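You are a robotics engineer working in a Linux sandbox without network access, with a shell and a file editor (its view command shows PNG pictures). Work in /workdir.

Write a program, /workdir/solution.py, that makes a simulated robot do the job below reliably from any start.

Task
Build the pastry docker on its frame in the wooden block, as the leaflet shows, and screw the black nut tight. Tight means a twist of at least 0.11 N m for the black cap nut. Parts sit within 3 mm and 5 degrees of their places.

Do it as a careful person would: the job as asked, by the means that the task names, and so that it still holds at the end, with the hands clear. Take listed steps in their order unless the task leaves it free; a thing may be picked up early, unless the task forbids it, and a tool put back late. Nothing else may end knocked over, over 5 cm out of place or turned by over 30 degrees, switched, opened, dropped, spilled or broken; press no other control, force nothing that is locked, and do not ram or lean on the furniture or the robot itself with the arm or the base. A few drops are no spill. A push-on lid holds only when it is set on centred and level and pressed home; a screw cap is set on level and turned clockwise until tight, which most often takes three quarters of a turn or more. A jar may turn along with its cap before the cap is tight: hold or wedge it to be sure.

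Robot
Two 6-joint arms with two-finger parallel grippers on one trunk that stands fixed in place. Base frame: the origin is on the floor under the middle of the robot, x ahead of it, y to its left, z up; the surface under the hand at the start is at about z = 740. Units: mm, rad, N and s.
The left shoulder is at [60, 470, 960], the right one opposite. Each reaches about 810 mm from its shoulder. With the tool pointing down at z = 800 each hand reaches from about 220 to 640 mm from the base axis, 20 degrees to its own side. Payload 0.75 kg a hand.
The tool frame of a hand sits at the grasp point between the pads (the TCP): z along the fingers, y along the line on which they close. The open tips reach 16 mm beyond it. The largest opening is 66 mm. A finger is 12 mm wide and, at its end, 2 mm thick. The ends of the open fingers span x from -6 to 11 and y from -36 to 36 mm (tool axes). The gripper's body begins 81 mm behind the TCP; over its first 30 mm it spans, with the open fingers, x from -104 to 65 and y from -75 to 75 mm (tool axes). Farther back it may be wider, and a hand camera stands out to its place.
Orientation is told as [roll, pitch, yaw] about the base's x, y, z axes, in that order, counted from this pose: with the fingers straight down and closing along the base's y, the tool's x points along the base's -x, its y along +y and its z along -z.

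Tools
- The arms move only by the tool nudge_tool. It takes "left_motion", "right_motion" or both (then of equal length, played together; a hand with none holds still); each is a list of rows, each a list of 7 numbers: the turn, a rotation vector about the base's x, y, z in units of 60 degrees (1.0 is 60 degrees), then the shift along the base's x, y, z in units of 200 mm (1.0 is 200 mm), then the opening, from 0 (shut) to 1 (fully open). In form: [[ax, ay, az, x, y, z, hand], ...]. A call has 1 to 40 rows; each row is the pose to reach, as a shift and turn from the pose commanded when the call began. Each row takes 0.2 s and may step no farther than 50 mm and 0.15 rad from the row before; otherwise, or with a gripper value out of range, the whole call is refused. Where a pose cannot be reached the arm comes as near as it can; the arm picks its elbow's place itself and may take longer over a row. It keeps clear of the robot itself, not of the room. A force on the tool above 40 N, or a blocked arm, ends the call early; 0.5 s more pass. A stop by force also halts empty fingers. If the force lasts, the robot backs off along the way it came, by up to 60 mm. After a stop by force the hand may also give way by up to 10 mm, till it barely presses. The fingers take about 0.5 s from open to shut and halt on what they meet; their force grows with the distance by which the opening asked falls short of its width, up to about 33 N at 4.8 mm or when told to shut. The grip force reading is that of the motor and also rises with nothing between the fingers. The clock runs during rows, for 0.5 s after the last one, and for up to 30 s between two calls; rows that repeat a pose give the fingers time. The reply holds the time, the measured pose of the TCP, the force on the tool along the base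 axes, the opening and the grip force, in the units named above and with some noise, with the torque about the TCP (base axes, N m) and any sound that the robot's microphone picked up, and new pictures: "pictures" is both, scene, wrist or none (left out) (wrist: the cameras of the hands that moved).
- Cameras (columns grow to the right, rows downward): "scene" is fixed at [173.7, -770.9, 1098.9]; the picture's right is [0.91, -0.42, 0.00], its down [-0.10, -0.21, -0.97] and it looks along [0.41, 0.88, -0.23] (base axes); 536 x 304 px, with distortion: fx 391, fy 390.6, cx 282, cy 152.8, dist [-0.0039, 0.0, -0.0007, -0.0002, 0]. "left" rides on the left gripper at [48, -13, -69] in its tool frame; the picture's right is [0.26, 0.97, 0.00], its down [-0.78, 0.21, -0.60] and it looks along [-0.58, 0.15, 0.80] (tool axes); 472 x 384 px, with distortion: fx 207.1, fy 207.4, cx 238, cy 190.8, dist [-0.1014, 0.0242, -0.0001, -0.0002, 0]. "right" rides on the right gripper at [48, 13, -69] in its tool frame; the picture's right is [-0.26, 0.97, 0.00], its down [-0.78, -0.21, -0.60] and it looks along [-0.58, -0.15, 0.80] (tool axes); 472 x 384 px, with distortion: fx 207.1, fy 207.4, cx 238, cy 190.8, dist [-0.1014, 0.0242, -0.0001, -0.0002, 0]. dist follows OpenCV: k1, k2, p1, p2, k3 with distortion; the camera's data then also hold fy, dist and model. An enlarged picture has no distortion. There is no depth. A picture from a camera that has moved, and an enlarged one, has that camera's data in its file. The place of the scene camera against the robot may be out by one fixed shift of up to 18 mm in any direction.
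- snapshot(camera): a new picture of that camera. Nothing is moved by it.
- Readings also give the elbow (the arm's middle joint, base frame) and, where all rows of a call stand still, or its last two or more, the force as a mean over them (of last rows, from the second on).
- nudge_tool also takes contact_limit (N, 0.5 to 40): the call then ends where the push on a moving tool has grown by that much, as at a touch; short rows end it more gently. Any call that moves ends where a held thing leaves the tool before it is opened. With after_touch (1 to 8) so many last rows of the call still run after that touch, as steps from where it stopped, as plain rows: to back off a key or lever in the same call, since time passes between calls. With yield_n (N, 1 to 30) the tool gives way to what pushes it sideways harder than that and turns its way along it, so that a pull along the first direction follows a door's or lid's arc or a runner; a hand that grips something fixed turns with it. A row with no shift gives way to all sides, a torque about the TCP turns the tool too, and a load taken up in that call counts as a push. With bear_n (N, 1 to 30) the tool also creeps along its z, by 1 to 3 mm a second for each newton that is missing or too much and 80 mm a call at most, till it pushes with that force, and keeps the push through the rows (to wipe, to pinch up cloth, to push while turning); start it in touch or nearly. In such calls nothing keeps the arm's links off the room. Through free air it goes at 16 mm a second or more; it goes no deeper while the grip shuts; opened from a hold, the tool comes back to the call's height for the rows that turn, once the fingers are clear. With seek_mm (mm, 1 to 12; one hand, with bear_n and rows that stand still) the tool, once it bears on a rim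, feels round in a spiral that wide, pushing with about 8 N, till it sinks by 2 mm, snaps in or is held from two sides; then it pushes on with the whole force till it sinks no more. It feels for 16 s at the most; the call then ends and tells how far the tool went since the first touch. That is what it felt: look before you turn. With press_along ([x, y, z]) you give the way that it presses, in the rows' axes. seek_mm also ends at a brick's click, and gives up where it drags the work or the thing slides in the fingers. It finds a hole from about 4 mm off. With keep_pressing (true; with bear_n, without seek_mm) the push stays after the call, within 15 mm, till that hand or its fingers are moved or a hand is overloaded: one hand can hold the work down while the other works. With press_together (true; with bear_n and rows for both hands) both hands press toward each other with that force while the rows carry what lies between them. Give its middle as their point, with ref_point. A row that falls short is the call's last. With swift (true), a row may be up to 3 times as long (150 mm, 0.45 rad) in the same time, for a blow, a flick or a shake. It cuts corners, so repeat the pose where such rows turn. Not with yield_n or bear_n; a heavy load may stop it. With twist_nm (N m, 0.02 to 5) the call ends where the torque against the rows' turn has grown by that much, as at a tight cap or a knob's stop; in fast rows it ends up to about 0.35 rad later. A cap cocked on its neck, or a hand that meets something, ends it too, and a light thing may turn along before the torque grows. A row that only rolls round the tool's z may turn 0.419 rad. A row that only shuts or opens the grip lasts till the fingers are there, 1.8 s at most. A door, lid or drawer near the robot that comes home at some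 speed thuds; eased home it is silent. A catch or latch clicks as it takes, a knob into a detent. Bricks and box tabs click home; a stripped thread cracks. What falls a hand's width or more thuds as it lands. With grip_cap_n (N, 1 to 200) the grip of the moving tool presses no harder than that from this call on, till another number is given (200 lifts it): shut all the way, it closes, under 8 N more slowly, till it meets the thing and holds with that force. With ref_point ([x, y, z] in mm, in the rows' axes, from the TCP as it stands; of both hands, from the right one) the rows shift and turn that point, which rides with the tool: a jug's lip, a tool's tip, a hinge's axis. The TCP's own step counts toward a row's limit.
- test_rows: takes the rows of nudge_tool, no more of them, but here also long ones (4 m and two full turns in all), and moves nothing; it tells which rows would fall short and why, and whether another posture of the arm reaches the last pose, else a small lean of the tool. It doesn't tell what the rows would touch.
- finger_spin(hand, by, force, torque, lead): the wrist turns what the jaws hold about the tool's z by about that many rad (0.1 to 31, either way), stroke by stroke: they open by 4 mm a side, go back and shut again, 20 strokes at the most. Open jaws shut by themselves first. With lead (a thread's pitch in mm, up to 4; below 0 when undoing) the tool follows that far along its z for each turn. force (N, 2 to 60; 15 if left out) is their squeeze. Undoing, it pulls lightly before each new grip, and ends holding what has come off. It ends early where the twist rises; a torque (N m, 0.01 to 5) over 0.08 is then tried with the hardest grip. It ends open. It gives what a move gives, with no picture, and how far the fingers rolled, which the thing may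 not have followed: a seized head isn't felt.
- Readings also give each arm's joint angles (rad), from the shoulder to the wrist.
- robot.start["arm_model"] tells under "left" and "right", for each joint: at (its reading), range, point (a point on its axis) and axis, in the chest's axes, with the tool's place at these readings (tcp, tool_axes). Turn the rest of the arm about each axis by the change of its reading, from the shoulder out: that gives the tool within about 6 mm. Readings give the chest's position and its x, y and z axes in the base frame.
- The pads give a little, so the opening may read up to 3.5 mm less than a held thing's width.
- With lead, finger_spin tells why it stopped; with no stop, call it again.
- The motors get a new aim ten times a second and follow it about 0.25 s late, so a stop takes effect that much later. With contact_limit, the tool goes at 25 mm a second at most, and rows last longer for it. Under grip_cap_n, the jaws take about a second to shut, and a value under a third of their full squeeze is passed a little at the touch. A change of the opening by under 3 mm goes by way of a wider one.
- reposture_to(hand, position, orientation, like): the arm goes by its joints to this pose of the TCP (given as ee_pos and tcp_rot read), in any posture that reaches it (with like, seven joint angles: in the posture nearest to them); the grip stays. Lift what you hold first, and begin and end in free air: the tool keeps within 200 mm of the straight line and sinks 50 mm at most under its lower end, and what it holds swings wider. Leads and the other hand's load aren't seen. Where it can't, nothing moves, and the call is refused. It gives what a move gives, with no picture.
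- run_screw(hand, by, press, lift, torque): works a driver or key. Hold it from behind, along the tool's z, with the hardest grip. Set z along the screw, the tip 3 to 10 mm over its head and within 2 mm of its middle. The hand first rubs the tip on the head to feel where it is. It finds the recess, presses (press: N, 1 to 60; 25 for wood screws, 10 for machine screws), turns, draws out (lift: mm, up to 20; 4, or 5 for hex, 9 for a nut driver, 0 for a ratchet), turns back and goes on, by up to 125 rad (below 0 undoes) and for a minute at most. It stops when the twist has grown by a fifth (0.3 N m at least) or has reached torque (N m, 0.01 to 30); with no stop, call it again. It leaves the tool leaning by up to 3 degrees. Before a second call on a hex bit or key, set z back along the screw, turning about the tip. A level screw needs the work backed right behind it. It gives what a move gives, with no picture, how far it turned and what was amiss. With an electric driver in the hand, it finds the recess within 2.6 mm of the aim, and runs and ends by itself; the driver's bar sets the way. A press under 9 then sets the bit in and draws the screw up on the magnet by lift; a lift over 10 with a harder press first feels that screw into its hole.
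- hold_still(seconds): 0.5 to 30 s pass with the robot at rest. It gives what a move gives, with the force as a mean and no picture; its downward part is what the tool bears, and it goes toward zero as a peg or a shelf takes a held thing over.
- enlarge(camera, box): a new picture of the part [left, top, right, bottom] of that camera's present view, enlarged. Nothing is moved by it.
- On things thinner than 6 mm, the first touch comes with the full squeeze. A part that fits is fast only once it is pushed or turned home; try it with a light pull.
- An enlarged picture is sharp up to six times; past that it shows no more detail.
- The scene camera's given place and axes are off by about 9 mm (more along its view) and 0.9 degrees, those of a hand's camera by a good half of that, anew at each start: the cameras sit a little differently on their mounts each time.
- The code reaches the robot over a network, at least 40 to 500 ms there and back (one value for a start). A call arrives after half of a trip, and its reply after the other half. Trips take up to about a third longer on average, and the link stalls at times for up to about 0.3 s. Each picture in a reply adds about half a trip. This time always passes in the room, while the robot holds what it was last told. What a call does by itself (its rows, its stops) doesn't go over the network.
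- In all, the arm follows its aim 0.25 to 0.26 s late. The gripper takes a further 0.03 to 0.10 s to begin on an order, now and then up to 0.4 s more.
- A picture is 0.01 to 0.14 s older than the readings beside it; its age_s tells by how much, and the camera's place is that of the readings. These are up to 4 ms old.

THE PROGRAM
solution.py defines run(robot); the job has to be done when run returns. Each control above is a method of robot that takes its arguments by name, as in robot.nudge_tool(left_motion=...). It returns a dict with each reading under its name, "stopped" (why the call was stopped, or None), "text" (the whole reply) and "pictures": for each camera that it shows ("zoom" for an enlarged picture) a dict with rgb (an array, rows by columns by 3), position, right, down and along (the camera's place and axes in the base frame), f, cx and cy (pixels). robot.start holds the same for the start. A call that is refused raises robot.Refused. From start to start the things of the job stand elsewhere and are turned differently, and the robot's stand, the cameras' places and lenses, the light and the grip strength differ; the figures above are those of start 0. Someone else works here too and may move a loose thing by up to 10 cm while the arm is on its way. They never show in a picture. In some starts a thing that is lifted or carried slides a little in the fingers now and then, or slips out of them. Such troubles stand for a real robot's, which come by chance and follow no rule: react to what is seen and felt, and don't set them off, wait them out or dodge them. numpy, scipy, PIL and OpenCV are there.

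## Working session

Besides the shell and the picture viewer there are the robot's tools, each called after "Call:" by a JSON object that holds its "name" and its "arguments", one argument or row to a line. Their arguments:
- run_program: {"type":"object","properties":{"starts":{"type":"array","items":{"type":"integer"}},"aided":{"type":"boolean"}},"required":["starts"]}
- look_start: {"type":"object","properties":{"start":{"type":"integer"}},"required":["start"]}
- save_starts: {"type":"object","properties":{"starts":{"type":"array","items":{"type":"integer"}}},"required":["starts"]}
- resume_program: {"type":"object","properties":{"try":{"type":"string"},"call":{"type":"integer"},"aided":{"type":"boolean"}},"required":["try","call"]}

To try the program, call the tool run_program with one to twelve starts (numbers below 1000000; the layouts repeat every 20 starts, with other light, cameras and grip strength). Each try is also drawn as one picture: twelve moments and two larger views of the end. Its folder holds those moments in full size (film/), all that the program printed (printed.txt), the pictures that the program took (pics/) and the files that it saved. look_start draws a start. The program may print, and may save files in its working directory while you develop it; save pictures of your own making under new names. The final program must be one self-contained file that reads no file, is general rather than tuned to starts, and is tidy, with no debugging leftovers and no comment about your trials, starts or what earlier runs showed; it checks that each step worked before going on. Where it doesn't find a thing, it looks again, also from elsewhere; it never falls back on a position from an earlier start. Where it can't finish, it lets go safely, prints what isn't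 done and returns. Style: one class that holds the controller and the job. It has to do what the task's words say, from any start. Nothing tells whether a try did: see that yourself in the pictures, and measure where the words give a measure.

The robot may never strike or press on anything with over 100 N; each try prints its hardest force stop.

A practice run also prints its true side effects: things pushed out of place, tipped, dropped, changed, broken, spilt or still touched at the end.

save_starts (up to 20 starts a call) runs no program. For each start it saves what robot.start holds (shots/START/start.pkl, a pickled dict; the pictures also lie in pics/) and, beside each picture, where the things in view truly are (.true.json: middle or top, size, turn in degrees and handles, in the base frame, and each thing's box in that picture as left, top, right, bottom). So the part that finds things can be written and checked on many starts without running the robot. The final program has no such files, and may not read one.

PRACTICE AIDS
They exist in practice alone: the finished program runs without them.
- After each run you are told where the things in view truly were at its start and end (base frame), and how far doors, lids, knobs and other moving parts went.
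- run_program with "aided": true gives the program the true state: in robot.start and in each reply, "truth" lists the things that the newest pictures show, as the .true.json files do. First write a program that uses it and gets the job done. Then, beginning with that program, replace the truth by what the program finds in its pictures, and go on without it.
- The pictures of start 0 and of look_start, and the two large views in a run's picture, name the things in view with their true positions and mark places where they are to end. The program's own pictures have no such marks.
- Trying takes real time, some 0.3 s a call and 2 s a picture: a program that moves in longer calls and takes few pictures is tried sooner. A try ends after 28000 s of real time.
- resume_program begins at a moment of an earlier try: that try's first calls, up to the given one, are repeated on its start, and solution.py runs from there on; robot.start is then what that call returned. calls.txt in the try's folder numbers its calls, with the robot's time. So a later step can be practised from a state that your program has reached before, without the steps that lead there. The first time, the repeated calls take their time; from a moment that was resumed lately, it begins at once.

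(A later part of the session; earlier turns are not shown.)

View /workdir/v/a.png

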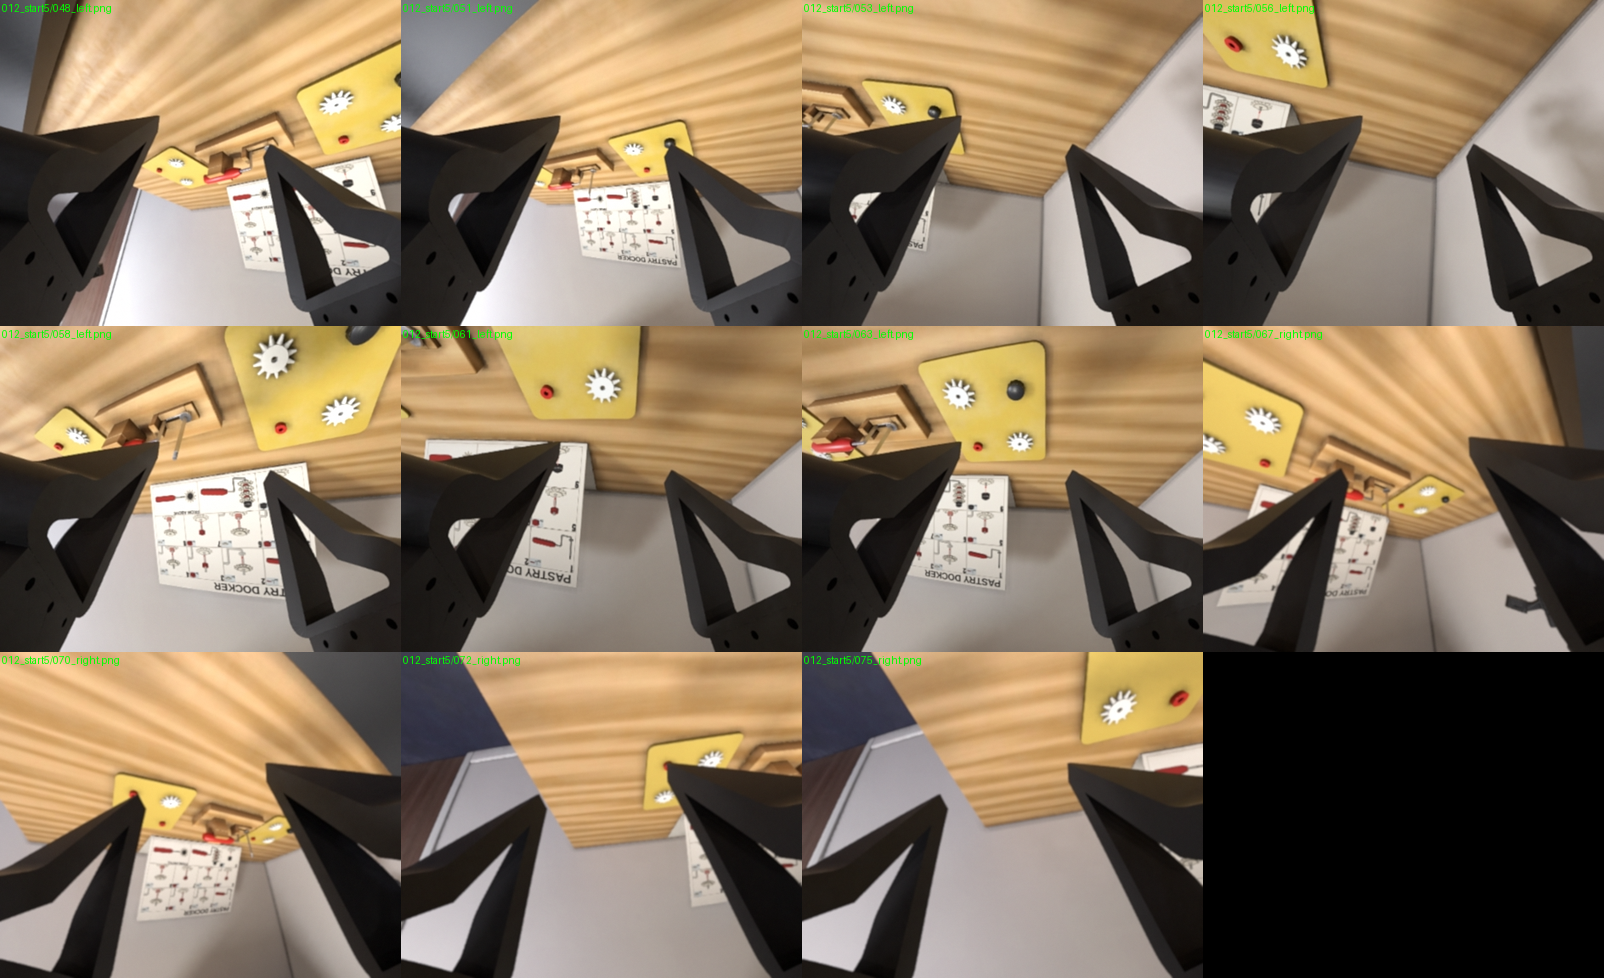

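View /workdir/runs/013_start13/film.png

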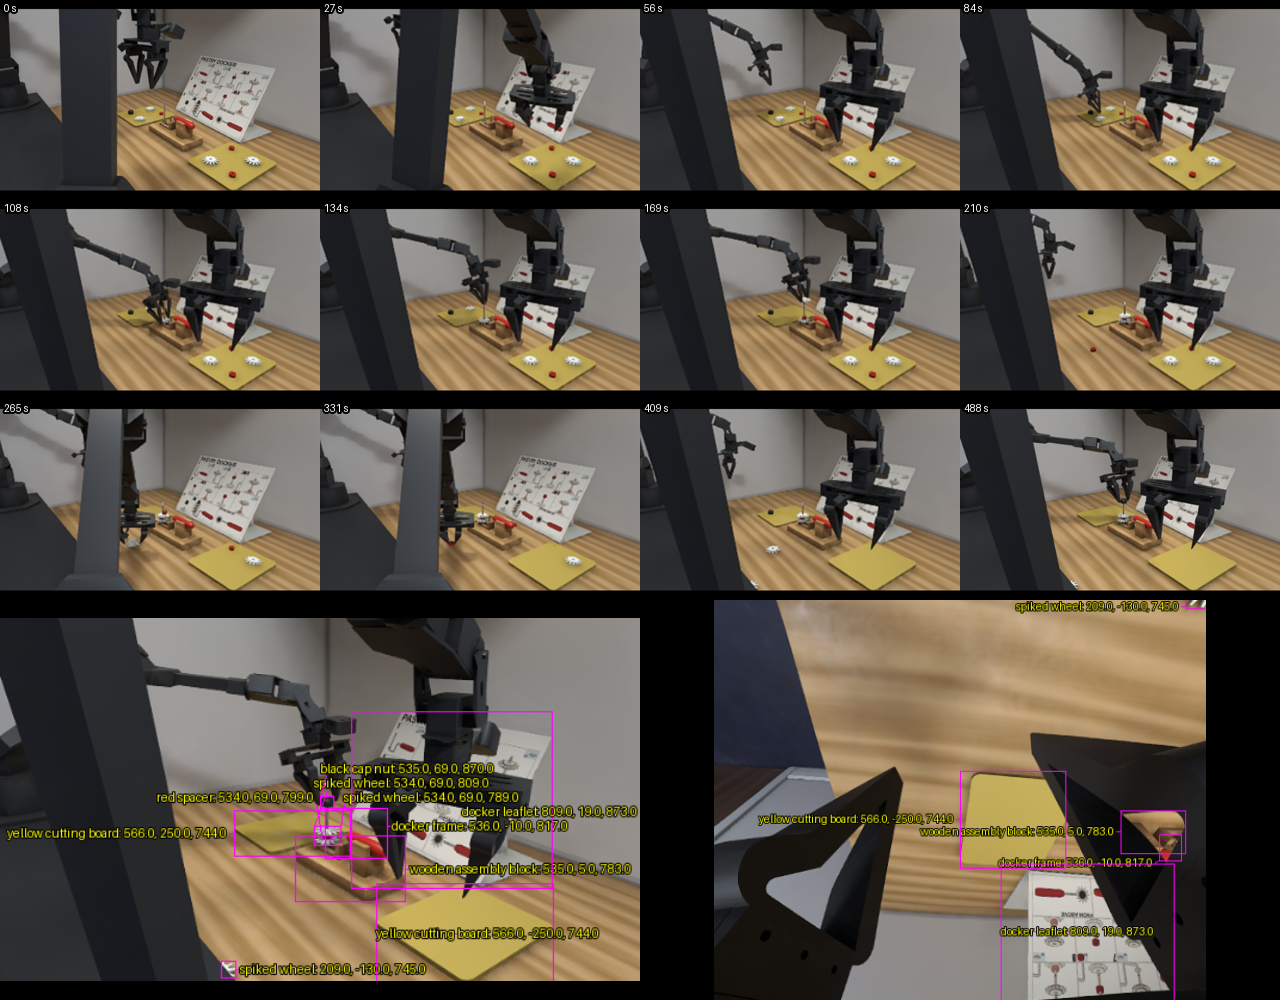

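```bash
cd /workdir; head -c 900 runs/013_start13/calls.txt; echo; tail -n 22 runs/013_start13/calls.txt | cut -c1-100 | head -5; tail -n 3 runs/012_start13/calls.txt | cut -c1-200;  grep -e "from tip" -e LEVEL -e "seen tip" -e "held" runs/012_start13/printed.txt | cut -c1-110 | head -100
```

```text
1 0.8 s reposture_to
2 1.7 s reposture_to
3 5.6 s nudge_tool
4 5.6 s enlarge
5 7.2 s nudge_tool
6 7.3 s snapshot
7 7.5 s enlarge
8 10.0 s nudge_tool
9 10.1 s enlarge
10 13.0 s nudge_tool
11 13.1 s enlarge
12 17.1 s nudge_tool
13 17.3 s enlarge
14 20.5 s nudge_tool
15 20.6 s enlarge
16 23.3 s nudge_tool
17 23.4 s enlarge
18 26.8 s nudge_tool
19 26.8 s snapshot
20 29.6 s nudge_tool
21 33.5 s nudge_tool
22 33.6 s enlarge
23 35.0 s nudge_tool
24 35.2 s snapshot
25 35.4 s enlarge
26 37.9 s nudge_tool
27 38.0 s enlarge
28 41.5 s nudge_tool
29 41.6 s enlarge
30 46.0 s nudge_tool
31 46.1 s enlarge
32 49.4 s nudge_tool
33 49.4 s enlarge
34 52.0 s nudge_tool
35 52.2 s enlarge
36 55.7 s nudge_tool
37 55.7 s snapshot
38 59.8 s nudge_tool
39 59.9 s snapshot
40 63.9 s nudge_tool
41 64.0 s snapshot
42 66.8 s nudge_tool
43 66.9 s snapshot
44 70.9 s nudge_tool
45 70.9 s snapshot
46 74.9 s nudge_tool
47 7
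292 459.8 s nudge_tool
293 459.9 s enlarge
294 460.3 s enlarge
295 463.7 s nudge_tool
296 463.8 s enlarge
292 462.3 s nudge_tool
293 462.4 s enlarge
294 462.8 s enlarge
[50 77s] seen tip [525.65  64.64 864.74] axis [-0.11 -0.31] score 0.84
[61 92s] held [ 4.61 -0.06  2.6 ] axis [-0.41  0.01 -0.91] width 49.8
[63 96s] seen tip [524.46  64.59 866.7 ] axis [-0.1  -0.27] score 0.83
[64 96s] held [ 4.63 -0.07  2.62] axis [-0.41  0.01 -0.91] width 49.8
[66 100s] from tip [0.46 1.23 2.11]
[67 101s] from tip [-0.35  0.41  2.36]
[68 102s] from tip [-0.07  0.35 -4.79]
[70 104s] held [ 4.62 -0.08  2.64] axis [-0.41  0.01 -0.91] width 49.8
[70 104s] from tip [  0.15   0.1  -13.58]
[70 104s] from tip [  0.15   0.1  -13.58]
[71 107s] from tip [ -0.21  -0.14 -81.23]
[74 110s] === LEVEL 0 wheel
[84 123s] held [4.27 0.05 2.55] axis [-0.41  0.   -0.91] width 17.7
[86 127s] seen tip [524.3   64.06 866.44] axis [-0.09 -0.26] score 0.79
[87 127s] held [4.24 0.05 2.62] axis [-0.41  0.   -0.91] width 17.7
[89 131s] from tip [-1.29 -0.89  1.64]
[90 132s] from tip [-0.34 -1.81  6.01]
[91 133s] from tip [-0.21 -0.42  2.81]
[92 135s] from tip [-0.27  0.33 -4.96]
[94 136s] held [4.26 0.05 2.59] axis [-0.41  0.   -0.91] width 17.7
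[94 136s] from tip [  0.11  -0.23 -11.78]
[94 136s] from tip [  0.11  -0.23 -11.78]
[95 139s] from tip [ -0.4    0.53 -71.08]
[98 142s] === LEVEL 1 spacer
[108 157s] held [3.96 0.01 2.02] axis [-0.41 -0.01 -0.91] width 49.9
[110 161s] seen tip [522.61  64.2  866.39] axis [-0.94 -0.46] score 0.87
[111 161s] held [3.56 0.08 2.58] axis [-0.41 -0.01 -0.91] width 49.9
[113 165s] from tip [-1.02 -0.57  2.13]
[114 166s] from tip [ 1.34 -1.21  7.15]
[115 168s] from tip [ 0.78 -0.49  4.66]
[116 169s] from tip [ 0.13  1.17 -0.19]
[117 170s] from tip [-0.74  1.46  1.35]
[118 172s] from tip [ 1.01  0.22 -4.24]
[120 174s] held [ 4.02 -0.02  1.99] axis [-0.41 -0.01 -0.91] width 49.9
[120 174s] from tip [  0.3    0.43 -11.  ]
[120 174s] from tip [  0.3    0.43 -11.  ]
[121 176s] from tip [  0.82   0.2  -58.25]
[124 180s] === LEVEL 2 wheel
[135 196s] held [ 5.24 -0.4   2.47] axis [-0.42  0.   -0.91] width 17.7
[151 226s] held [4.24 0.1  2.08] axis [-0.41 -0.01 -0.91] width 17.8
[153 230s] seen tip [521.62  64.53 866.46] axis [-1.54 -0.49] score 0.85
[154 230s] held [4.23 0.11 2.15] axis [-0.41 -0.   -0.91] width 17.8
[156 234s] from tip [ 0.01 -0.06  2.07]
[157 236s] from tip [ 0.13 -0.27 -4.85]
[159 237s] held [4.19 0.14 2.21] axis [-0.41 -0.01 -0.91] width 17.8
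[159 237s] from tip [  0.44  -0.6  -11.98]
[159 237s] from tip [  0.44  -0.6  -11.98]
[160 240s] from tip [  0.91   0.36 -50.22]
[163 243s] === LEVEL 3 spacer
[174 262s] held [ 3.49 -0.58  1.8 ] axis [-0.41  0.03 -0.91] width 49.8
[189 292s] held [4.07 0.09 0.99] axis [-0.41 -0.03 -0.91] width 49.6
[191 296s] seen tip [520.87  64.11 867.08] axis [-2.02 -0.49] score 0.9
[192 296s] held [4.08 0.11 0.98] axis [-0.41 -0.02 -0.91] width 49.6
[194 300s] from tip [-0.23  0.85 -1.16]
[195 302s] from tip [ 0.15  0.86 -4.22]
[197 303s] held [4.18 0.05 0.86] axis [-0.41 -0.03 -0.91] width 49.6
[197 303s] from tip [  1.23   0.23 -12.04]
[197 303s] from tip [  1.23   0.23 -12.04]
[198 305s] from tip [  0.77   0.84 -39.45]
[201 309s] === LEVEL 4 wheel
[213 328s] held [ 2.65 -0.39  2.53] axis [-0.41  0.   -0.91] width 17.9
[228 358s] held [3.85 0.09 1.88] axis [-0.41 -0.   -0.91] width 17.9
[230 362s] seen tip [522.73  64.32 867.75] axis [-1.4  -0.21] score 0.77
[231 362s] held [3.86 0.09 1.91] axis [-0.41 -0.   -0.91] width 17.9
[233 365s] from tip [-0.09  0.04  3.07]
[234 367s] from tip [ 0.75 -0.33 -2.86]
[235 368s] from tip [-0.07  0.78 -9.47]
[237 370s] held [3.86 0.12 1.93] axis [-0.41 -0.01 -0.91] width 17.9
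[237 370s] from tip [ -1.36  -0.07 -13.11]
[237 370s] from tip [ -1.36  -0.07 -13.11]
[238 372s] from tip [  2.39  -0.59 -28.07]
[241 375s] === LEVEL 5 spacer
[253 394s] held [ 3.67 -0.4   2.09] axis [-0.4   0.   -0.92] width 49.8
[269 427s] held [ 3.83 -0.19  1.06] axis [-0.41  0.03 -0.91] width 49.7
[271 431s] seen tip [523.8   64.66 869.09] axis [-0.58  0.  ] score 0.84
[272 431s] held [ 3.62 -0.12  1.32] axis [-0.41  0.03 -0.91] width 49.7
[274 435s] from tip [-0.1  -0.16  5.  ]
[275 437s] from tip [-0.19 -0.43 -4.59]
[277 438s] held [ 3.82 -0.2   1.12] axis [-0.41  0.03 -0.91] width 49.7
[277 438s] from tip [ -0.07  -0.47 -11.71]
[277 438s] from tip [ -0.07  -0.47 -11.71]
[278 440s] from tip [ -0.72   0.37 -19.91]
[281 443s] === LEVEL 6 wheel
[291 458s] held [2.8  0.06 7.03] axis [-0.37  0.01 -0.93] width 24.5
[293 462s] seen tip [522.99  64.01 869.28] axis [-0.78 -0.14] score 0.7
[294 462s] held [3.02 0.15 6.71] axis [-0.37  0.   -0.93] width 24.5
```

```bash
cd /workdir && ls && cat mk.sh && wc -l src/*.py && cat src/1_geom.py
```

```text
__pycache__
an1.py
an2.py
an3.py
an4.py
an5.py
an6.py
base.py
dev.py
e1.py
e2.py
e3.py
e4.py
fit0.py
g.py
kin.py
lay.py
mk.sh
mont.py
pics
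runs
shots
solution.py
src
start0
t1.py
t2.py
t3.py
v
x1.py
x2.py
x3.py
x4.py
x5.py
x6.py
#!/bin/bash
cat src/[1-8]*.py src/9_dev.py > solution.py
if [ -n "$2" ]; then echo "BLOB='$(base64 -w0 $2)'" >> solution.py; fi
cat $1 >> solution.py
python -c "import solution"
  157 src/1_geom.py
  204 src/2_vision.py
   42 src/2b_blobs.py
  216 src/3_ctrl.py
  308 src/4_job.py
   46 src/9_dev.py
  973 total
"""Builds the pastry docker: wheels and spacers in turn onto the axle, then the cap nut, screwed tight.

The arms are soft and their readings are off by several degrees, so all fine work is measured with
the hand cameras: outlines of the parts are fitted to enlarged pictures, and the same fits calibrate
the arms as the job goes on. Lengths are in mm, angles in rad.
"""
from itertools import cycle
from types import SimpleNamespace

import cv2
import numpy as np
from scipy.ndimage import map_coordinates
from scipy.optimize import least_squares
from scipy.spatial.transform import Rotation

DEG = np.pi / 180
UP = np.array([0.0, 0.0, 1.0])
TOOL_DOWN = np.diag([-1.0, 1.0, -1.0])
TABLE_Z = 740.0

# The leaflet's order, and the parts' measures. A part's origin is the middle of its underside.
ORDER = ("wheel", "spacer", "wheel", "spacer", "wheel", "spacer", "wheel", "nut")
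WIDTH = {"wheel": 51.0, "spacer": 19.0, "nut": 26.0}
HEIGHT = {"wheel": 10.0, "spacer": 10.0, "nut": 17.0}
GRIP_HEIGHT = {"wheel": 3.0, "spacer": 3.8, "nut": 6.0}
GOOD_FIT = {"wheel": 0.38, "spacer": 0.38, "nut": 0.38, "tip": 0.52, "collar": 0.55}
PITCH = {"wheel": 30 * DEG, "nut": 36 * DEG}
AXLE_LENGTH = 81.5
HANDLE_HEIGHT = 78.0

# Weights of red, green and blue that make a part brighter than whatever lies behind it.
TINT = {"wheel": (-0.75, 0.0, 1.0), "spacer": (0.7, -1.0, 0.0), "nut": (-0.6, -0.6, 0.3),
        "collar": (-0.9, 0.0, 1.0), "tip": (-0.9, 0.0, 1.0), "fingers": (-0.5, -0.3, 0.0)}

# The arms: the joints that move, how far friction holds each behind its aim, and where the fingers end.
JOINTS = [0, 1, 3, 4, 5, 6]
FRICTION = np.array([0.0046, 0.0135, 0.007, 0.0025, 0.003, 0.005])
FINGERTIPS = np.array([3.4, 0.0, 16.0])
FULL_OPENING = 66.0
LEAN = 24 * DEG
REACH = 675.0
WRIST_REACH = 584.0


# ---------------------------------------------------------------------------------------- geometry

def turn(vector):
    return cv2.Rodrigues(np.array(vector, float))[0]


def turn_of(matrix):
    return Rotation.from_matrix(matrix).as_rotvec()


def unit(vector):
    return vector / np.maximum(np.linalg.norm(vector, axis=-1, keepdims=True), 1e-9)


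def swing(start, end):
    """The shortest turn that takes one direction into another."""
    axis = np.cross(start, end)
    return turn(unit(axis) * np.arctan2(np.linalg.norm(axis), np.dot(start, end)))


def pose(position, axes=np.eye(3)):
    matrix = np.eye(4)
    matrix[:3, :3], matrix[:3, 3] = axes, position
    return matrix


def inverse(frame):
    return pose(-frame[:3, :3].T @ frame[:3, 3], frame[:3, :3].T)


def carry(frame, points):
    return np.asarray(points, float) @ frame[:3, :3].T + frame[:3, 3]


def shifted(frame, shift):
    return pose(frame[:3, 3] + shift, frame[:3, :3])


def gap(start, end):
    """Shift and turn from one pose to another, along the base's axes."""
    return np.r_[end[:3, 3] - start[:3, 3], turn_of(end[:3, :3] @ start[:3, :3].T)]


def spin_of(frame):
    level = swing(frame[:3, 2], UP) @ frame[:3, 0]
    return np.arctan2(level[1], level[0])


def upright(frame):
    return pose(frame[:3, 3], turn(UP * spin_of(frame)))


def wrapped(angle, period):
    return (angle + period / 2) % period - period / 2


def tilt_of(frame):
    return np.arccos(np.clip(frame[2, 2], -1, 1))


def between(start, end, share):
    change = gap(start, end) * share
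    return pose(start[:3, 3] + change[:3], turn(change[3:]) @ start[:3, :3])


def leaning(heading, lean):
    """Tool axes with the jaws level and the fingers leaning out along a heading."""
    return turn(UP * heading) @ turn([0, -lean, 0]) @ TOOL_DOWN


def chain(arm, joints):
    """The pose of the fingertips at these joint angles, and how it changes with each joint."""
    frame, axes, points = np.eye(4), [], []
    for axis, point, angle in zip(arm.axes, arm.points, joints - arm.home_joints):
        axes.append(frame[:3, :3] @ axis)
        points.append(carry(frame, point))
        rotation = turn(axis * angle)
        frame = frame @ pose(point - rotation @ point, rotation)
    frame, axes = frame @ arm.home, np.array(axes)
    return frame, np.r_[np.cross(axes, frame[:3, 3] - points).T, axes.T]


def within_reach(arm, goal):
    """The goal, with the fingers leaning farther out if the wrist would not get there otherwise."""
    for _ in range(60):
        wrist = carry(goal, arm.wrist) - arm.shoulder
        if np.linalg.norm(wrist) < WRIST_REACH:
            break
        goal = pose(goal[:3, 3], turn(unit(np.cross(wrist, UP)) * 0.5 * DEG) @ goal[:3, :3])
    return goal


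def solve_joints(arm, goal, joints):
    """Joint angles near the given ones that bring the fingertips to a pose, the elbow kept bent."""
    scale = np.repeat([1.0, 200.0], 3)
    for _ in range(40):
        frame, slopes = chain(arm, joints)
        miss, slopes = gap(frame, goal) * scale, slopes * scale[:, None]
        if np.linalg.norm(miss) < 0.01:
            break
        step = np.linalg.solve(slopes.T @ slopes + 4 * np.eye(6), slopes.T @ miss)
        joints = joints + step * min(1.0, 0.25 / np.abs(step).max())
        joints[2] = max(joints[2], 0.25)
    return joints



def spin_to(start, end):
    return np.arctan2(end[1] - start[1], end[0] - start[0])


class Unfinished(Exception):
    """A step of the job could not be done."""
```

```bash
cd /workdir && cat src/2_vision.py src/2b_blobs.py
```

```text
# ---------------------------------------------------------------------------------------- pictures

def project(view, points):
    """Pixels at which points appear. A view holds a picture, its lens data and its camera's pose."""
    local = carry(inverse(view.frame), points)
    flat = local[..., :2] / np.maximum(local[..., 2:], 1e-3)
    square = np.minimum((flat ** 2).sum(-1, keepdims=True), 3.0)
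    return view.centre + view.f * flat * (1 + view.k1 * square + view.k2 * square ** 2)


def rays(view, pixels):
    bent = (np.asarray(pixels, float) - view.centre) / view.f
    flat = bent
    for _ in range(8):
        square = (flat ** 2).sum(-1, keepdims=True)
        flat = bent / (1 + view.k1 * square + view.k2 * square ** 2)
    return unit(np.concatenate([flat, np.ones_like(flat[..., :1])], -1) @ view.frame[:3, :3].T)


def on_level(view, pixels, height):
    """Where the rays through these pixels meet the level plane at that height."""
    eye, way = view.frame[:3, 3], rays(view, pixels)
    return eye + way * (height - eye[2]) / np.minimum(way[..., 2:], -0.05)


def arc(radius, height, angles):
    """Points of a level circle and their tangents."""
    cos, sin = np.cos(angles), np.sin(angles)
    return np.c_[radius * cos, radius * sin, 0 * cos + height], np.c_[-sin, cos, 0 * cos]


def flanks(low, high, eye, count):
    """The two outline edges of an upright cone between two (radius, height) pairs."""
    slope = (high[0] - low[0]) / (high[1] - low[1])
    spread = np.arccos(np.clip((low[0] + slope * (eye[2] - low[1])) / np.hypot(eye[0], eye[1]), -1, 1))
    angles = np.arctan2(eye[1], eye[0]) + np.array([spread, -spread])
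    foot, head = arc(*low, angles)[0], arc(*high, angles)[0]
    points = foot[:, None] + (head - foot)[:, None] * np.linspace(0, 1, count)[:, None]
    return points.reshape(-1, 3), np.repeat((head - foot) * [[1], [-1]], count, axis=0)


def spikes(eye):
    """Outline of the outer half of a wheel's spikes, without what the hub hides."""
    points, tangents = [], []
    for angle in np.arange(12) * PITCH["wheel"]:
        out = np.array([np.cos(angle), np.sin(angle), 0.0])
        spike = pose([0, 0, 5], np.c_[np.cross(UP, out), UP, out])
        local = carry(inverse(spike), eye)
        facing = np.arctan2(local[1], local[0]) + np.pi * (local[2] > 25.5)
        sides, end = flanks((2.38, 20.5), (1.45, 24.7), local, 4), arc(1.28, 25.5, facing + np.array([-0.4, 0, 0.4]))
        points.append(carry(spike, np.r_[sides[0], end[0]]))
        tangents.append(np.r_[sides[1], end[1] * (1 if local[2] > 25.5 else -1)] @ spike[:3, :3].T)
    points, tangents = np.concatenate(points), np.concatenate(tangents)
    at_top = points + (eye - points) * (10 - points[:, 2:]) / (eye[2] - points[:, 2:])
    free = np.hypot(at_top[:, 0], at_top[:, 1]) > 16.2
    return points[free], tangents[free]


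def lobes(height, angles):
    """Points and tangents of the nut's lobed rim."""
    out, along = arc(1, 0, angles)
    radius, slope = S['nf'] + S['nl'] * np.cos(10 * angles), -10 * S['nl'] * np.sin(10 * angles)
    return out * radius[:, None] + UP * (height + S['nfz']), along * radius[:, None] + out * slope[:, None]


def dome(eye, angles):
    """Points and tangents where the line of sight grazes the nut's dome."""
    out, along = arc(1, 0, angles)
    rise = np.clip(np.arctan2(10 - out @ eye, eye[2] - 15), S['d0'], np.arccos(S['ni'] / S['dr']))
    return out * S['dr'] * np.cos(rise)[:, None] + np.outer(S['dc'] + S['dr'] * np.sin(rise), UP), along


def finger_edges():
    """Outline of the open fingers, from the middle between their ends."""
    points, tangents = [], []
    for side in (1, -1):
        for start, way in (((5.05, S['w']/2+S['t'], 0), (S['a1']*20, S['a2']*20, -20)), ((5.05, S['w']/2, 0), (-10.1, 0, 0)),
                           ((-5.05, S['w']/2, 0), (-S['a3']*25, S['a4']*25, -25))):
            points.append((np.array(start) + np.outer(np.linspace(0.1, 0.9, 12), way)) * [1, side, 1])
            tangents.append(np.tile(np.multiply(way, [side, 1, side]) * (1 if way[0] < 0 else -1), (12, 1)))
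    return np.concatenate(points), np.concatenate(tangents)


S = dict(w=66., t=1.68, a1=.208, a2=.43, a3=.31, a4=.085, hub=15.6, hubz=10., mouth=4.26, sr=9.5, sb=.4, sh=10., nr=12.24, nz=11.42, nf=12.54, nl=.36, nfz=0., d0=.835, dr=18.3, dc=-.57, ni=7.11, niz=17.15, tr=1.97, cr=2.95, tl=11.1, col=9.)


def outline(kind, eye):
    """A thing's edges as seen from the eye: points, tangents, and which are outer edges."""
    near = np.arctan2(eye[1], eye[0])
    far, half, full = near + np.pi, np.linspace(-1, 1, 30), np.arange(30) * np.pi / 15
    if kind == "wheel":
        outer, inner = [spikes(eye)], [arc(S['hub'], 10, far + 1.3 * half), arc(S['mouth'], 10, full)]
    elif kind == "spacer":
        outer = [arc(S['sr']-S['sb'], S['sh'], far + 0.8 * half), arc(S['sr'], S['sb'], near + 1.35 * half),
                 flanks((S['sr'], 1), (S['sr'], 9), eye, 8)]
        inner = [arc(S['mouth'], S['sh'], full)]
    elif kind == "nut":
        outer = [dome(eye, far + 1.25 * half), lobes(0, near + 1.25 * np.linspace(-1, 1, 44))]
        inner = [arc(S['nr'], S['nz'], near + 1.3 * half), arc(S['ni'], S['niz'], near + 1.0 * half[::4])]
    elif kind == "fingers":
        outer, inner = [finger_edges()], []
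    elif kind == "collar":
        outer, inner = [arc(S['col'], 0, far + np.sign(half) * 0.5 + 2.6 * half)], []
    else:
        outer = []
        inner = [flanks((S['cr'], -S['tl']+.5), (S['cr'], -2), eye, 16), arc(S['tr'], 0, full),
                 arc(S['cr'], -S['tl'], near + 1.2 * half[::2])]
    points, tangents = (np.concatenate(column) for column in zip(*(outer + inner)))
    return points, tangents, np.arange(len(points)) < sum(len(edge[0]) for edge in outer)


def traced(view, kind, frame):
    """A posed thing's edge points, their pixels, their outward normals in space and in the picture."""
    eye = view.frame[:3, 3]
    points, tangents, outer = outline(kind, carry(inverse(frame), eye))
    points = carry(frame, points)
    normals = np.cross(points - eye, tangents @ frame[:3, :3].T)
    across = normals @ view.frame[:3, :2]
    size = np.maximum(np.linalg.norm(across, axis=1, keepdims=True), 1e-9)
    return points, project(view, points), normals / size, across / size, outer


def search_outline(view, kind, guesses, slack):
    """Slides each guessed pose across the picture by up to slack; gives the one that meets most edges."""
    eye = view.frame[:3, 3]
    per_mm = view.f / max(carry(inverse(view.frame), guesses[0][:3, 3])[2], 80)
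    cell = max(1.0, per_mm * (0.2 if kind == "tip" else 0.4))
    small = cv2.resize(cv2.GaussianBlur(view.rgb, (0, 0), cell), None, fx=1 / cell, fy=1 / cell)
    reach = int(slack * per_mm / cell) + 1
    pad = 2 * reach + 1
    slopes = np.stack([cv2.Sobel(small, -1, 1, 0), cv2.Sobel(small, -1, 0, 1)]) / 8
    slopes = np.pad(slopes, ((0, 0), (pad, pad), (pad, pad), (0, 0)))
    tinted, cap = slopes @ np.float32(TINT[kind]), 0.03 * view.rgb.mean()
    plain = slopes[..., 0 if kind != "wheel" else 1]
    best = (-1.0, guesses[0])
    for guess in guesses:
        _, pixels, _, across, outer = traced(view, kind, guess)
        total = np.zeros((pad, pad), np.float32)
        corners = np.round((pixels + 0.5) / cell - 0.5).astype(int) + pad - reach
        for (u, v), (nu, nv), is_outer in zip(corners, np.float32(across), outer):
            window = (tinted if is_outer else plain)[:, max(v, 0):v + pad, max(u, 0):u + pad]
            if window.shape[1:] == total.shape:
                slope = window[0] * nu + window[1] * nv
                total += np.clip(-slope if is_outer else np.abs(slope), 0, cap)
        v, u = np.unravel_index(total.argmax(), total.shape)
        if total[v, u] / len(pixels) > best[0]:
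            middle = guess[:3, 3]
            way = rays(view, project(view, middle) + (np.array([u, v]) - reach) * cell)
            axes = swing(unit(middle - eye), way) @ guess[:3, :3]
            best = (total[v, u] / len(pixels), pose(eye + way * np.linalg.norm(middle - eye), axes))
    return best[1]


def edge_offsets(image, tint, pixels, across, outer, reach):
    """How far along its normal the picture's edge lies from each pixel, and how clear it is (0 to 1)."""
    steps = np.arange(-reach - 1, reach + 1.01, 0.5)
    beside = across[:, ::-1] * [1, -1]
    spots = (pixels[:, None, None] + across[:, None, None] * steps[:, None, None]
             + beside[:, None, None] * np.array([[-1.5], [0.0], [1.5]]))
    colours = np.stack([map_coordinates(image[..., c], [spots[..., 1], spots[..., 0]], order=1,
                                        mode="nearest").mean(2) for c in range(3)], -1)
    change, steps = colours[:, 2:] - colours[:, :-2], steps[1:-1]
    strength = np.where(outer[:, None], -change @ np.array(tint), np.linalg.norm(change, axis=2) / 1.5)
    peak = np.clip((strength * np.exp(-0.7 * (steps / reach) ** 2)).argmax(1), 1, len(steps) - 2)
    before, top, after = (strength[np.arange(len(peak)), peak + k] for k in (-1, 0, 1))
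    inside = ((pixels > 2) & (pixels < np.array(image.shape[1::-1]) - 3)).all(1)
    valid = inside & (top >= before) & (top >= after) & (top > 0)
    offsets = steps[peak] + valid * 0.25 * (before - after) / np.minimum(before - 2 * top + after, -1e-6)
    return offsets, valid * top ** 2 / (top ** 2 + (0.015 * image.mean()) ** 2)


def fit_outline(view, kind, frame, prior, spread):
    """Refines a pose on the picture's edges, held to the prior within spread (mm, rad).

    Gives the pose and the share of the outline that lies on a clear edge."""
    image = cv2.GaussianBlur(view.rgb, (0, 0), 0.9)
    hold = np.repeat(1 / np.array(spread, float) ** 2, 3)
    for reach in (9, 7, 5, 4, 3, 3, 2.5):
        points, pixels, normals, across, outer = traced(view, kind, frame)
        offsets, clear = edge_offsets(image, TINT[kind], pixels, across, outer, reach)
        scale = view.f / carry(inverse(view.frame), points)[:, 2:]
        slopes = scale * np.c_[normals, np.cross(points - frame[:3, 3], normals)]
        to_prior, step = gap(frame, prior), np.zeros(6)
        to_prior[3:] = turn_of(swing(frame[:3, 2], prior[:3, 2]))
        for _ in range(5):
            weighted = slopes.T * clear / (1 + ((offsets - slopes @ step) / (0.3 * reach)) ** 2)
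            step = np.linalg.solve(weighted @ slopes + np.diag(hold), weighted @ offsets + hold * to_prior)
        frame = pose(frame[:3, 3] + step[:3], turn(step[3:]) @ frame[:3, :3])
    misses = offsets - slopes @ step
    fit_outline.cost = np.mean(clear * np.log1p((misses / .75) ** 2))
    return frame, float(np.mean(clear * (np.abs(misses) < 1.3)))


def locate(view, kind, guess, slack, spread, spin_known=False):
    """Finds a thing near a guessed pose in an enlarged picture. Gives its pose and the fit's score."""
    eye = view.frame[:3, 3]
    depths = (0.0,) if slack < 4 else (-0.06, 0.0, 0.06)
    spins = np.arange(6) * PITCH[kind] / 6 if kind == "wheel" and not spin_known else (0.0,)
    found = search_outline(view, kind, [shifted(guess, (guess[:3, 3] - eye) * depth) @ pose(0, turn(UP * spin))
                                        for depth in depths for spin in spins], slack)
    spins = np.arange(5) * PITCH[kind] / 5 if kind == "nut" else (0.0,)
    return max((fit_outline(view, kind, found @ pose(0, turn(UP * spin)), guess, spread) for spin in spins),
               key=lambda fit: fit[1])

def blobs(view, kind, height):
    """Outlines, on the level plane at that height, of the patches of a kind's colour that lie on wood or board."""
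    red, green, blue = np.moveaxis(cv2.GaussianBlur(view.rgb, (0, 0), 0.6), -1, 0)
    warm = (blue < 0.78 * red) & (green > 0.6 * red) & (red > 40)
    usual = np.median(red[warm]) if warm.any() else 150.0
    if kind == "wheel":
        mask = (blue > 0.8 * red) & (blue > 0.45 * usual)
    elif kind == "nut":
        mask = (red < 0.42 * usual) & (blue > 0.45 * red) | (red < 0.25 * usual) & (green > 0.6 * red)
    else:
        mask = (green < 0.56 * red) & (red > 0.25 * usual)
    found = []
    for contour in cv2.findContours(np.uint8(mask), cv2.RETR_EXTERNAL, cv2.CHAIN_APPROX_NONE)[0]:
        if cv2.contourArea(contour) < 20:
            continue
        patch = cv2.drawContours(np.zeros(mask.shape, np.uint8), [contour], 0, 1, -1)
        around = cv2.dilate(patch, np.ones((11, 11))) > cv2.dilate(patch, np.ones((5, 5)))
        if warm[around].mean() > 0.55:
            found.append(np.float32(on_level(view, contour[:, 0], height)[:, :2]))
    return found


def spot_parts(view, kind):
    """Rough places of the patches in a wide picture that have the colour and size of a part."""
    places = []
    for edge in blobs(view, kind, TABLE_Z + 5 + HEIGHT[kind] / 2):
        middle, sides, _ = cv2.minAreaRect(edge)
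        if 0.65 * WIDTH[kind] < min(sides) and max(sides) < 1.15 * WIDTH[kind] + 1.3 * HEIGHT[kind]:
            places.append(np.array([*middle, TABLE_Z + 5]))
    return places


def spot_handle(view):
    """Middle and direction of the frame's red handle, or None."""
    for edge in blobs(view, "handle", TABLE_Z + HANDLE_HEIGHT):
        middle, sides, angle = cv2.minAreaRect(edge)
        if 75 < max(sides) < 125 and 14 < min(sides) < 45:
            angle = (angle + 90 * (sides[1] > sides[0])) * DEG
            return np.array([*middle, TABLE_Z + HANDLE_HEIGHT]), np.array([np.cos(angle), np.sin(angle), 0.0])
    return None
```

```bash
cd /workdir && cat src/3_ctrl.py
```

```text
# ------------------------------------------------------------------------------------------- robot

class Docker:
    """The controller and the job. Hand poses are those of the point between the fingers' ends."""

    def __init__(self, robot):
        self.robot = robot
        self.reading = robot.start
        self.arms = [self.new_arm(name) for name in ("left", "right")]
        self.builder, self.helper = self.arms
        self.working = None
        self.spotted, self.rejected = [], []
        self.tip = self.handle = None

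    # ---- arms

    def new_arm(self, name):
        start = self.robot.start
        model, lens = start["arm_model"][name], start["pictures"][name]
        chest = pose(start["chest position"], np.array(start["chest axes"]).T)
        tool = pose(model["tcp"], Rotation.from_matrix(np.array(model["tool_axes"]).T).as_matrix())
        arm = SimpleNamespace(
            name=name, lens=lens, home=chest @ tool @ pose(FINGERTIPS), home_joints=np.array(model["at"])[JOINTS],
            points=carry(chest, model["point"])[JOINTS], axes=unit(np.array(model["axis"])[JOINTS] @ chest[:3, :3].T),
            offsets=np.zeros(6), camera_twist=np.zeros(3), things=[], calibrated=False,
            aim=None, push=np.zeros(6), extra_lag=np.zeros((2, 6)), opening=FULL_OPENING)
        arm.shoulder, arm.joints = arm.points[1], arm.home_joints
        arm.wrist = carry(inverse(arm.home), arm.points[4])
        arm.nominal_mount = inverse(self.read_pose(arm)) @ self.camera_pose(lens)
        arm.mount = arm.nominal_mount
        return arm

    def read_pose(self, arm):
        axes = Rotation.from_euler("xyz", self.reading[arm.name + "_tcp_rot"]).as_matrix() @ TOOL_DOWN
        return pose(self.reading[arm.name + "_ee_pos"], axes) @ pose(FINGERTIPS)

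    def take(self, reading):
        self.reading = reading
        for arm in self.arms:
            arm.joints = solve_joints(arm, self.read_pose(arm), np.array(reading[arm.name + "_joint angles"])[JOINTS])

    def hand(self, arm, joints=None):
        """Where the hand truly is, as far as the calibration tells."""
        return chain(arm, (arm.joints if joints is None else joints) + arm.offsets)[0]

    def heading_to(self, arm, point):
        return np.arctan2(point[1] - arm.shoulder[1], point[0] - arm.shoulder[0])

    def lag(self, arm, joints, push):
        """How far each joint's aim has to lead it: by its sag, and by its friction the way it is pushed."""
        reach = np.linalg.norm((chain(arm, joints)[0][:3, 3] - arm.shoulder)[:2])
        sag = np.array([0, -3.8e-5 * reach, -0.010, 0, -0.001, 0])
        return sag + push * FRICTION + (arm.extra_lag[0] * (1 - push) + arm.extra_lag[1] * (1 + push)) / 2

    def regain_aim(self, arm):
        """Gives the arm a known aim at its present place; all rows are counted from the aim."""
        arm.push = np.zeros(6)
        arm.aim = chain(arm, arm.joints + self.lag(arm, arm.joints, arm.push))[0] @ pose(-FINGERTIPS)
        angles = Rotation.from_matrix(arm.aim[:3, :3] @ TOOL_DOWN).as_euler("xyz")
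        self.take(self.robot.reposture_to(hand=arm.name, position=arm.aim[:3, 3].tolist(), orientation=angles.tolist(),
                                          like=list(self.reading[arm.name + "_joint angles"])))

    def send(self, arm, aims, **options):
        """Plays tool aims as rows. Gives the reason for an early stop, or None."""
        for first in range(0, len(aims), 40):
            batch, rows = aims[first:first + 40], []
            for aim in batch:
                change = gap(arm.aim, aim)
                rows.append([*(change[3:] / (60 * DEG)), *(change[:3] / 200), arm.opening / FULL_OPENING])
            self.take(self.robot.nudge_tool(**{arm.name + "_motion": np.array(rows).tolist()}, **options))
            arm.aim = batch[-1]
            if self.reading["stopped"]:
                stopped = self.reading["stopped"]
                self.regain_aim(arm)
                return stopped
        return None

    def glide(self, arm, *goals, pace=26.0, free=True, **options):
        """Moves the hand along straight lines through the goals, at about pace mm a row.

        Each joint's aim leads it by its lag. In free air, what is then missed improves the lags."""
        start, path = self.hand(arm), []
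        for goal in goals:
            change = gap(start, goal)
            count = int(max(np.linalg.norm(change[:3]), 250 * np.linalg.norm(change[3:])) / pace) + 1
            path += [between(start, goal, k / count) for k in range(1, count + 1)]
            start = goal
        last = path[-2] if len(path) > 1 else self.hand(arm)
        path[-1:] = [between(last, start, share) for share in (0.65, 0.92, 1.0)]
        joints, aims = arm.joints, [arm.aim]
        for step in path:
            wanted = solve_joints(arm, within_reach(arm, step), joints + arm.offsets) - arm.offsets
            arm.push, joints = np.clip(arm.push + (wanted - joints) / 0.0005, -1, 1), wanted
            aim = chain(arm, joints + self.lag(arm, joints, arm.push))[0] @ pose(-FINGERTIPS)
            count = int((np.linalg.norm(gap(aims[-1], aim).reshape(2, 3), axis=1) / (48, 0.14)).max()) + 1
            aims += [between(aims[-1], aim, k / count) for k in range(1, count + 1)]
        stopped = self.send(arm, aims[1:], **options)
        if free and not stopped:
            shares = np.array([1 - arm.push, 1 + arm.push]) / 2
            arm.extra_lag = np.clip(arm.extra_lag + 0.2 * shares * (joints - arm.joints), -0.015, 0.015)
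        return stopped

    def settle(self, arm, goal, within, tries=5):
        """Glides to a pose and corrects until the hand is within (across, in height) mm of it."""
        for _ in range(tries):
            self.glide(arm, goal)
            miss = gap(self.hand(arm), goal)
            self.note("settle", miss[:3], miss[3:] / DEG)
            if np.hypot(miss[0], miss[1]) < within[0] and abs(miss[2]) < within[1]:
                return True
        return False

    def set_opening(self, arm, opening, **options):
        arm.opening = float(np.clip(opening, 0, FULL_OPENING))
        self.send(arm, [arm.aim] * 3, **options)
        return self.reading[arm.name + "_grip_width"]

    # ---- cameras

    @staticmethod
    def camera_pose(picture):
        axes = np.c_[picture["right"], picture["down"], picture["along"]]
        return pose(picture["position"], Rotation.from_matrix(axes).as_matrix())

    def camera(self, arm, joints=None):
        return self.hand(arm, joints) @ pose(0, turn(arm.camera_twist)) @ arm.mount

    def as_view(self, arm, picture, joints):
        bend = picture.get("dist", (0.0, 0.0))
        return SimpleNamespace(rgb=np.float32(picture["rgb"]), frame=self.camera(arm, joints), joints=joints,
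                               f=picture["f"], centre=np.array([picture["cx"], picture["cy"]]), k1=bend[0], k2=bend[1])

    def look(self, arm, point=None, radius=None):
        """A picture of the hand's camera: all of it, or enlarged to show radius mm around a point."""
        if point is None:
            picture = self.robot.snapshot(camera=arm.name)["pictures"][arm.name]
        else:
            whole = self.as_view(arm, arm.lens, arm.joints)
            size = np.array(whole.rgb.shape[1::-1])
            pixels = project(whole, point + radius * np.r_[whole.frame[:3, :2].T, -whole.frame[:3, :2].T])
            half = size * np.clip((np.ptp(pixels, axis=0) / size).max(), 1 / 6, 0.9) / 2
            middle = np.clip(project(whole, point), half, size - half)
            box = np.r_[middle - half, middle + half].round().astype(int).tolist()
            picture = self.robot.enlarge(camera=arm.name, box=box)["pictures"]["zoom"]
        read = self.camera_pose(picture) @ inverse(arm.nominal_mount)
        return self.as_view(arm, picture, solve_joints(arm, read, arm.joints))

    def find_camera(self, arm):
        """Measures how the camera sits on its mount, by the open fingers that it sees."""
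        hand = self.hand(arm)
        view = self.look(arm, hand[:3, 3], 45)
        fingers, score = locate(view, "fingers", hand, 14, (20, 0.002))
        self.seen(view, "fingers", fingers, score)
        if score > 0.7:
            arm.mount = shifted(arm.mount, -carry(inverse(hand), fingers[:3, 3]))
        return score > 0.7

    def viewpoint(self, arm, point, distance, heading=None, lean=LEAN):
        """A hand pose from which the camera sees a point at that distance, clear of the fingers."""
        axes = leaning(self.heading_to(arm, point) if heading is None else heading, lean)
        return pose(point - axes @ (arm.mount[:3, 3] + distance * unit(np.array([-0.25, -arm.mount[1, 3] / distance, 1]))), axes)

    def note(self, *words):
        pass

    def seen(self, view, kind, frame, score):
        pass

    def measure(self, arm, kind, guess, slack, spread=(20, 0.01), spin_known=False):
        """Enlarges a thing near its guessed pose. Gives the joint angles and its pose before the camera, or None."""
        middle = carry(guess, [0, 0, HEIGHT.get(kind, -10) / 2])
        view = self.look(arm, middle, WIDTH.get(kind, 18) / 2 + slack + 4)
        frame, score = locate(view, kind, guess, slack, spread, spin_known)
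        self.seen(view, kind, frame, score)
        return (view.joints, inverse(view.frame) @ frame) if score > GOOD_FIT[kind] else None

    def sight(self, arm, thing, slack):
        """Measures a resting thing anew and lets that improve the calibration. Tells whether it was there."""
        spread = (20, 0.15 if thing.kind == "wheel" else 0.01)
        found = self.measure(arm, thing.kind, thing.frame, slack, spread, bool(thing.sightings) and slack < 8)
        if found is None:
            return False
        frame = self.camera(arm, found[0]) @ found[1]
        if arm.calibrated and np.linalg.norm(gap(thing.frame, frame)[:3]) > 4:
            thing.sightings = []
        if not arm.calibrated or tilt_of(frame) < 2 * DEG:
            if not thing.sightings:
                arm.things.append(SimpleNamespace(kind=thing.kind, sightings=thing.sightings))
            thing.sightings.append(found)
            if thing.kind == "wheel" or len(thing.sightings) > 1:
                self.calibrate(arm)
        thing.frame = self.camera(arm, found[0]) @ found[1]
        return True

    def calibrate(self, arm):
        """Fits the joints' offsets and the camera's twist so that things seen stay put and wheels lie level."""
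        usual = DEG * np.array([0.1, 2, 2, 4, 4, 4, 0.5, 0.5, 0.5])

        def misses(values):
            arm.offsets, arm.camera_twist = values[:6], values[6:]
            found = [values / usual]
            for thing in arm.things:
                frames = np.array([self.camera(arm, joints) @ seen for joints, seen in thing.sightings])
                if len(frames) > 1:
                    found.append((frames[:, :3, 3] - frames[:, :3, 3].mean(0)) / (0.35, 0.35, 0.5))
                if len(frames) and thing.kind == "wheel":
                    spins = wrapped(np.array([spin_of(frame) - spin_of(frames[0]) for frame in frames]), PITCH["wheel"])
                    found += [frames[:, :2, 2] / (0.15 * DEG), (spins - spins.mean()) / (0.25 * DEG)]
            return np.concatenate([np.ravel(miss) for miss in found])

        fit = least_squares(misses, np.r_[arm.offsets, arm.camera_twist], x_scale=usual, loss="soft_l1",
                            f_scale=2.0, ftol=1e-3, max_nfev=25)
        misses(fit.x)
        self.note("calibration", fit.x / DEG, "rms", float(np.sqrt(np.mean(fit.fun ** 2))))
```

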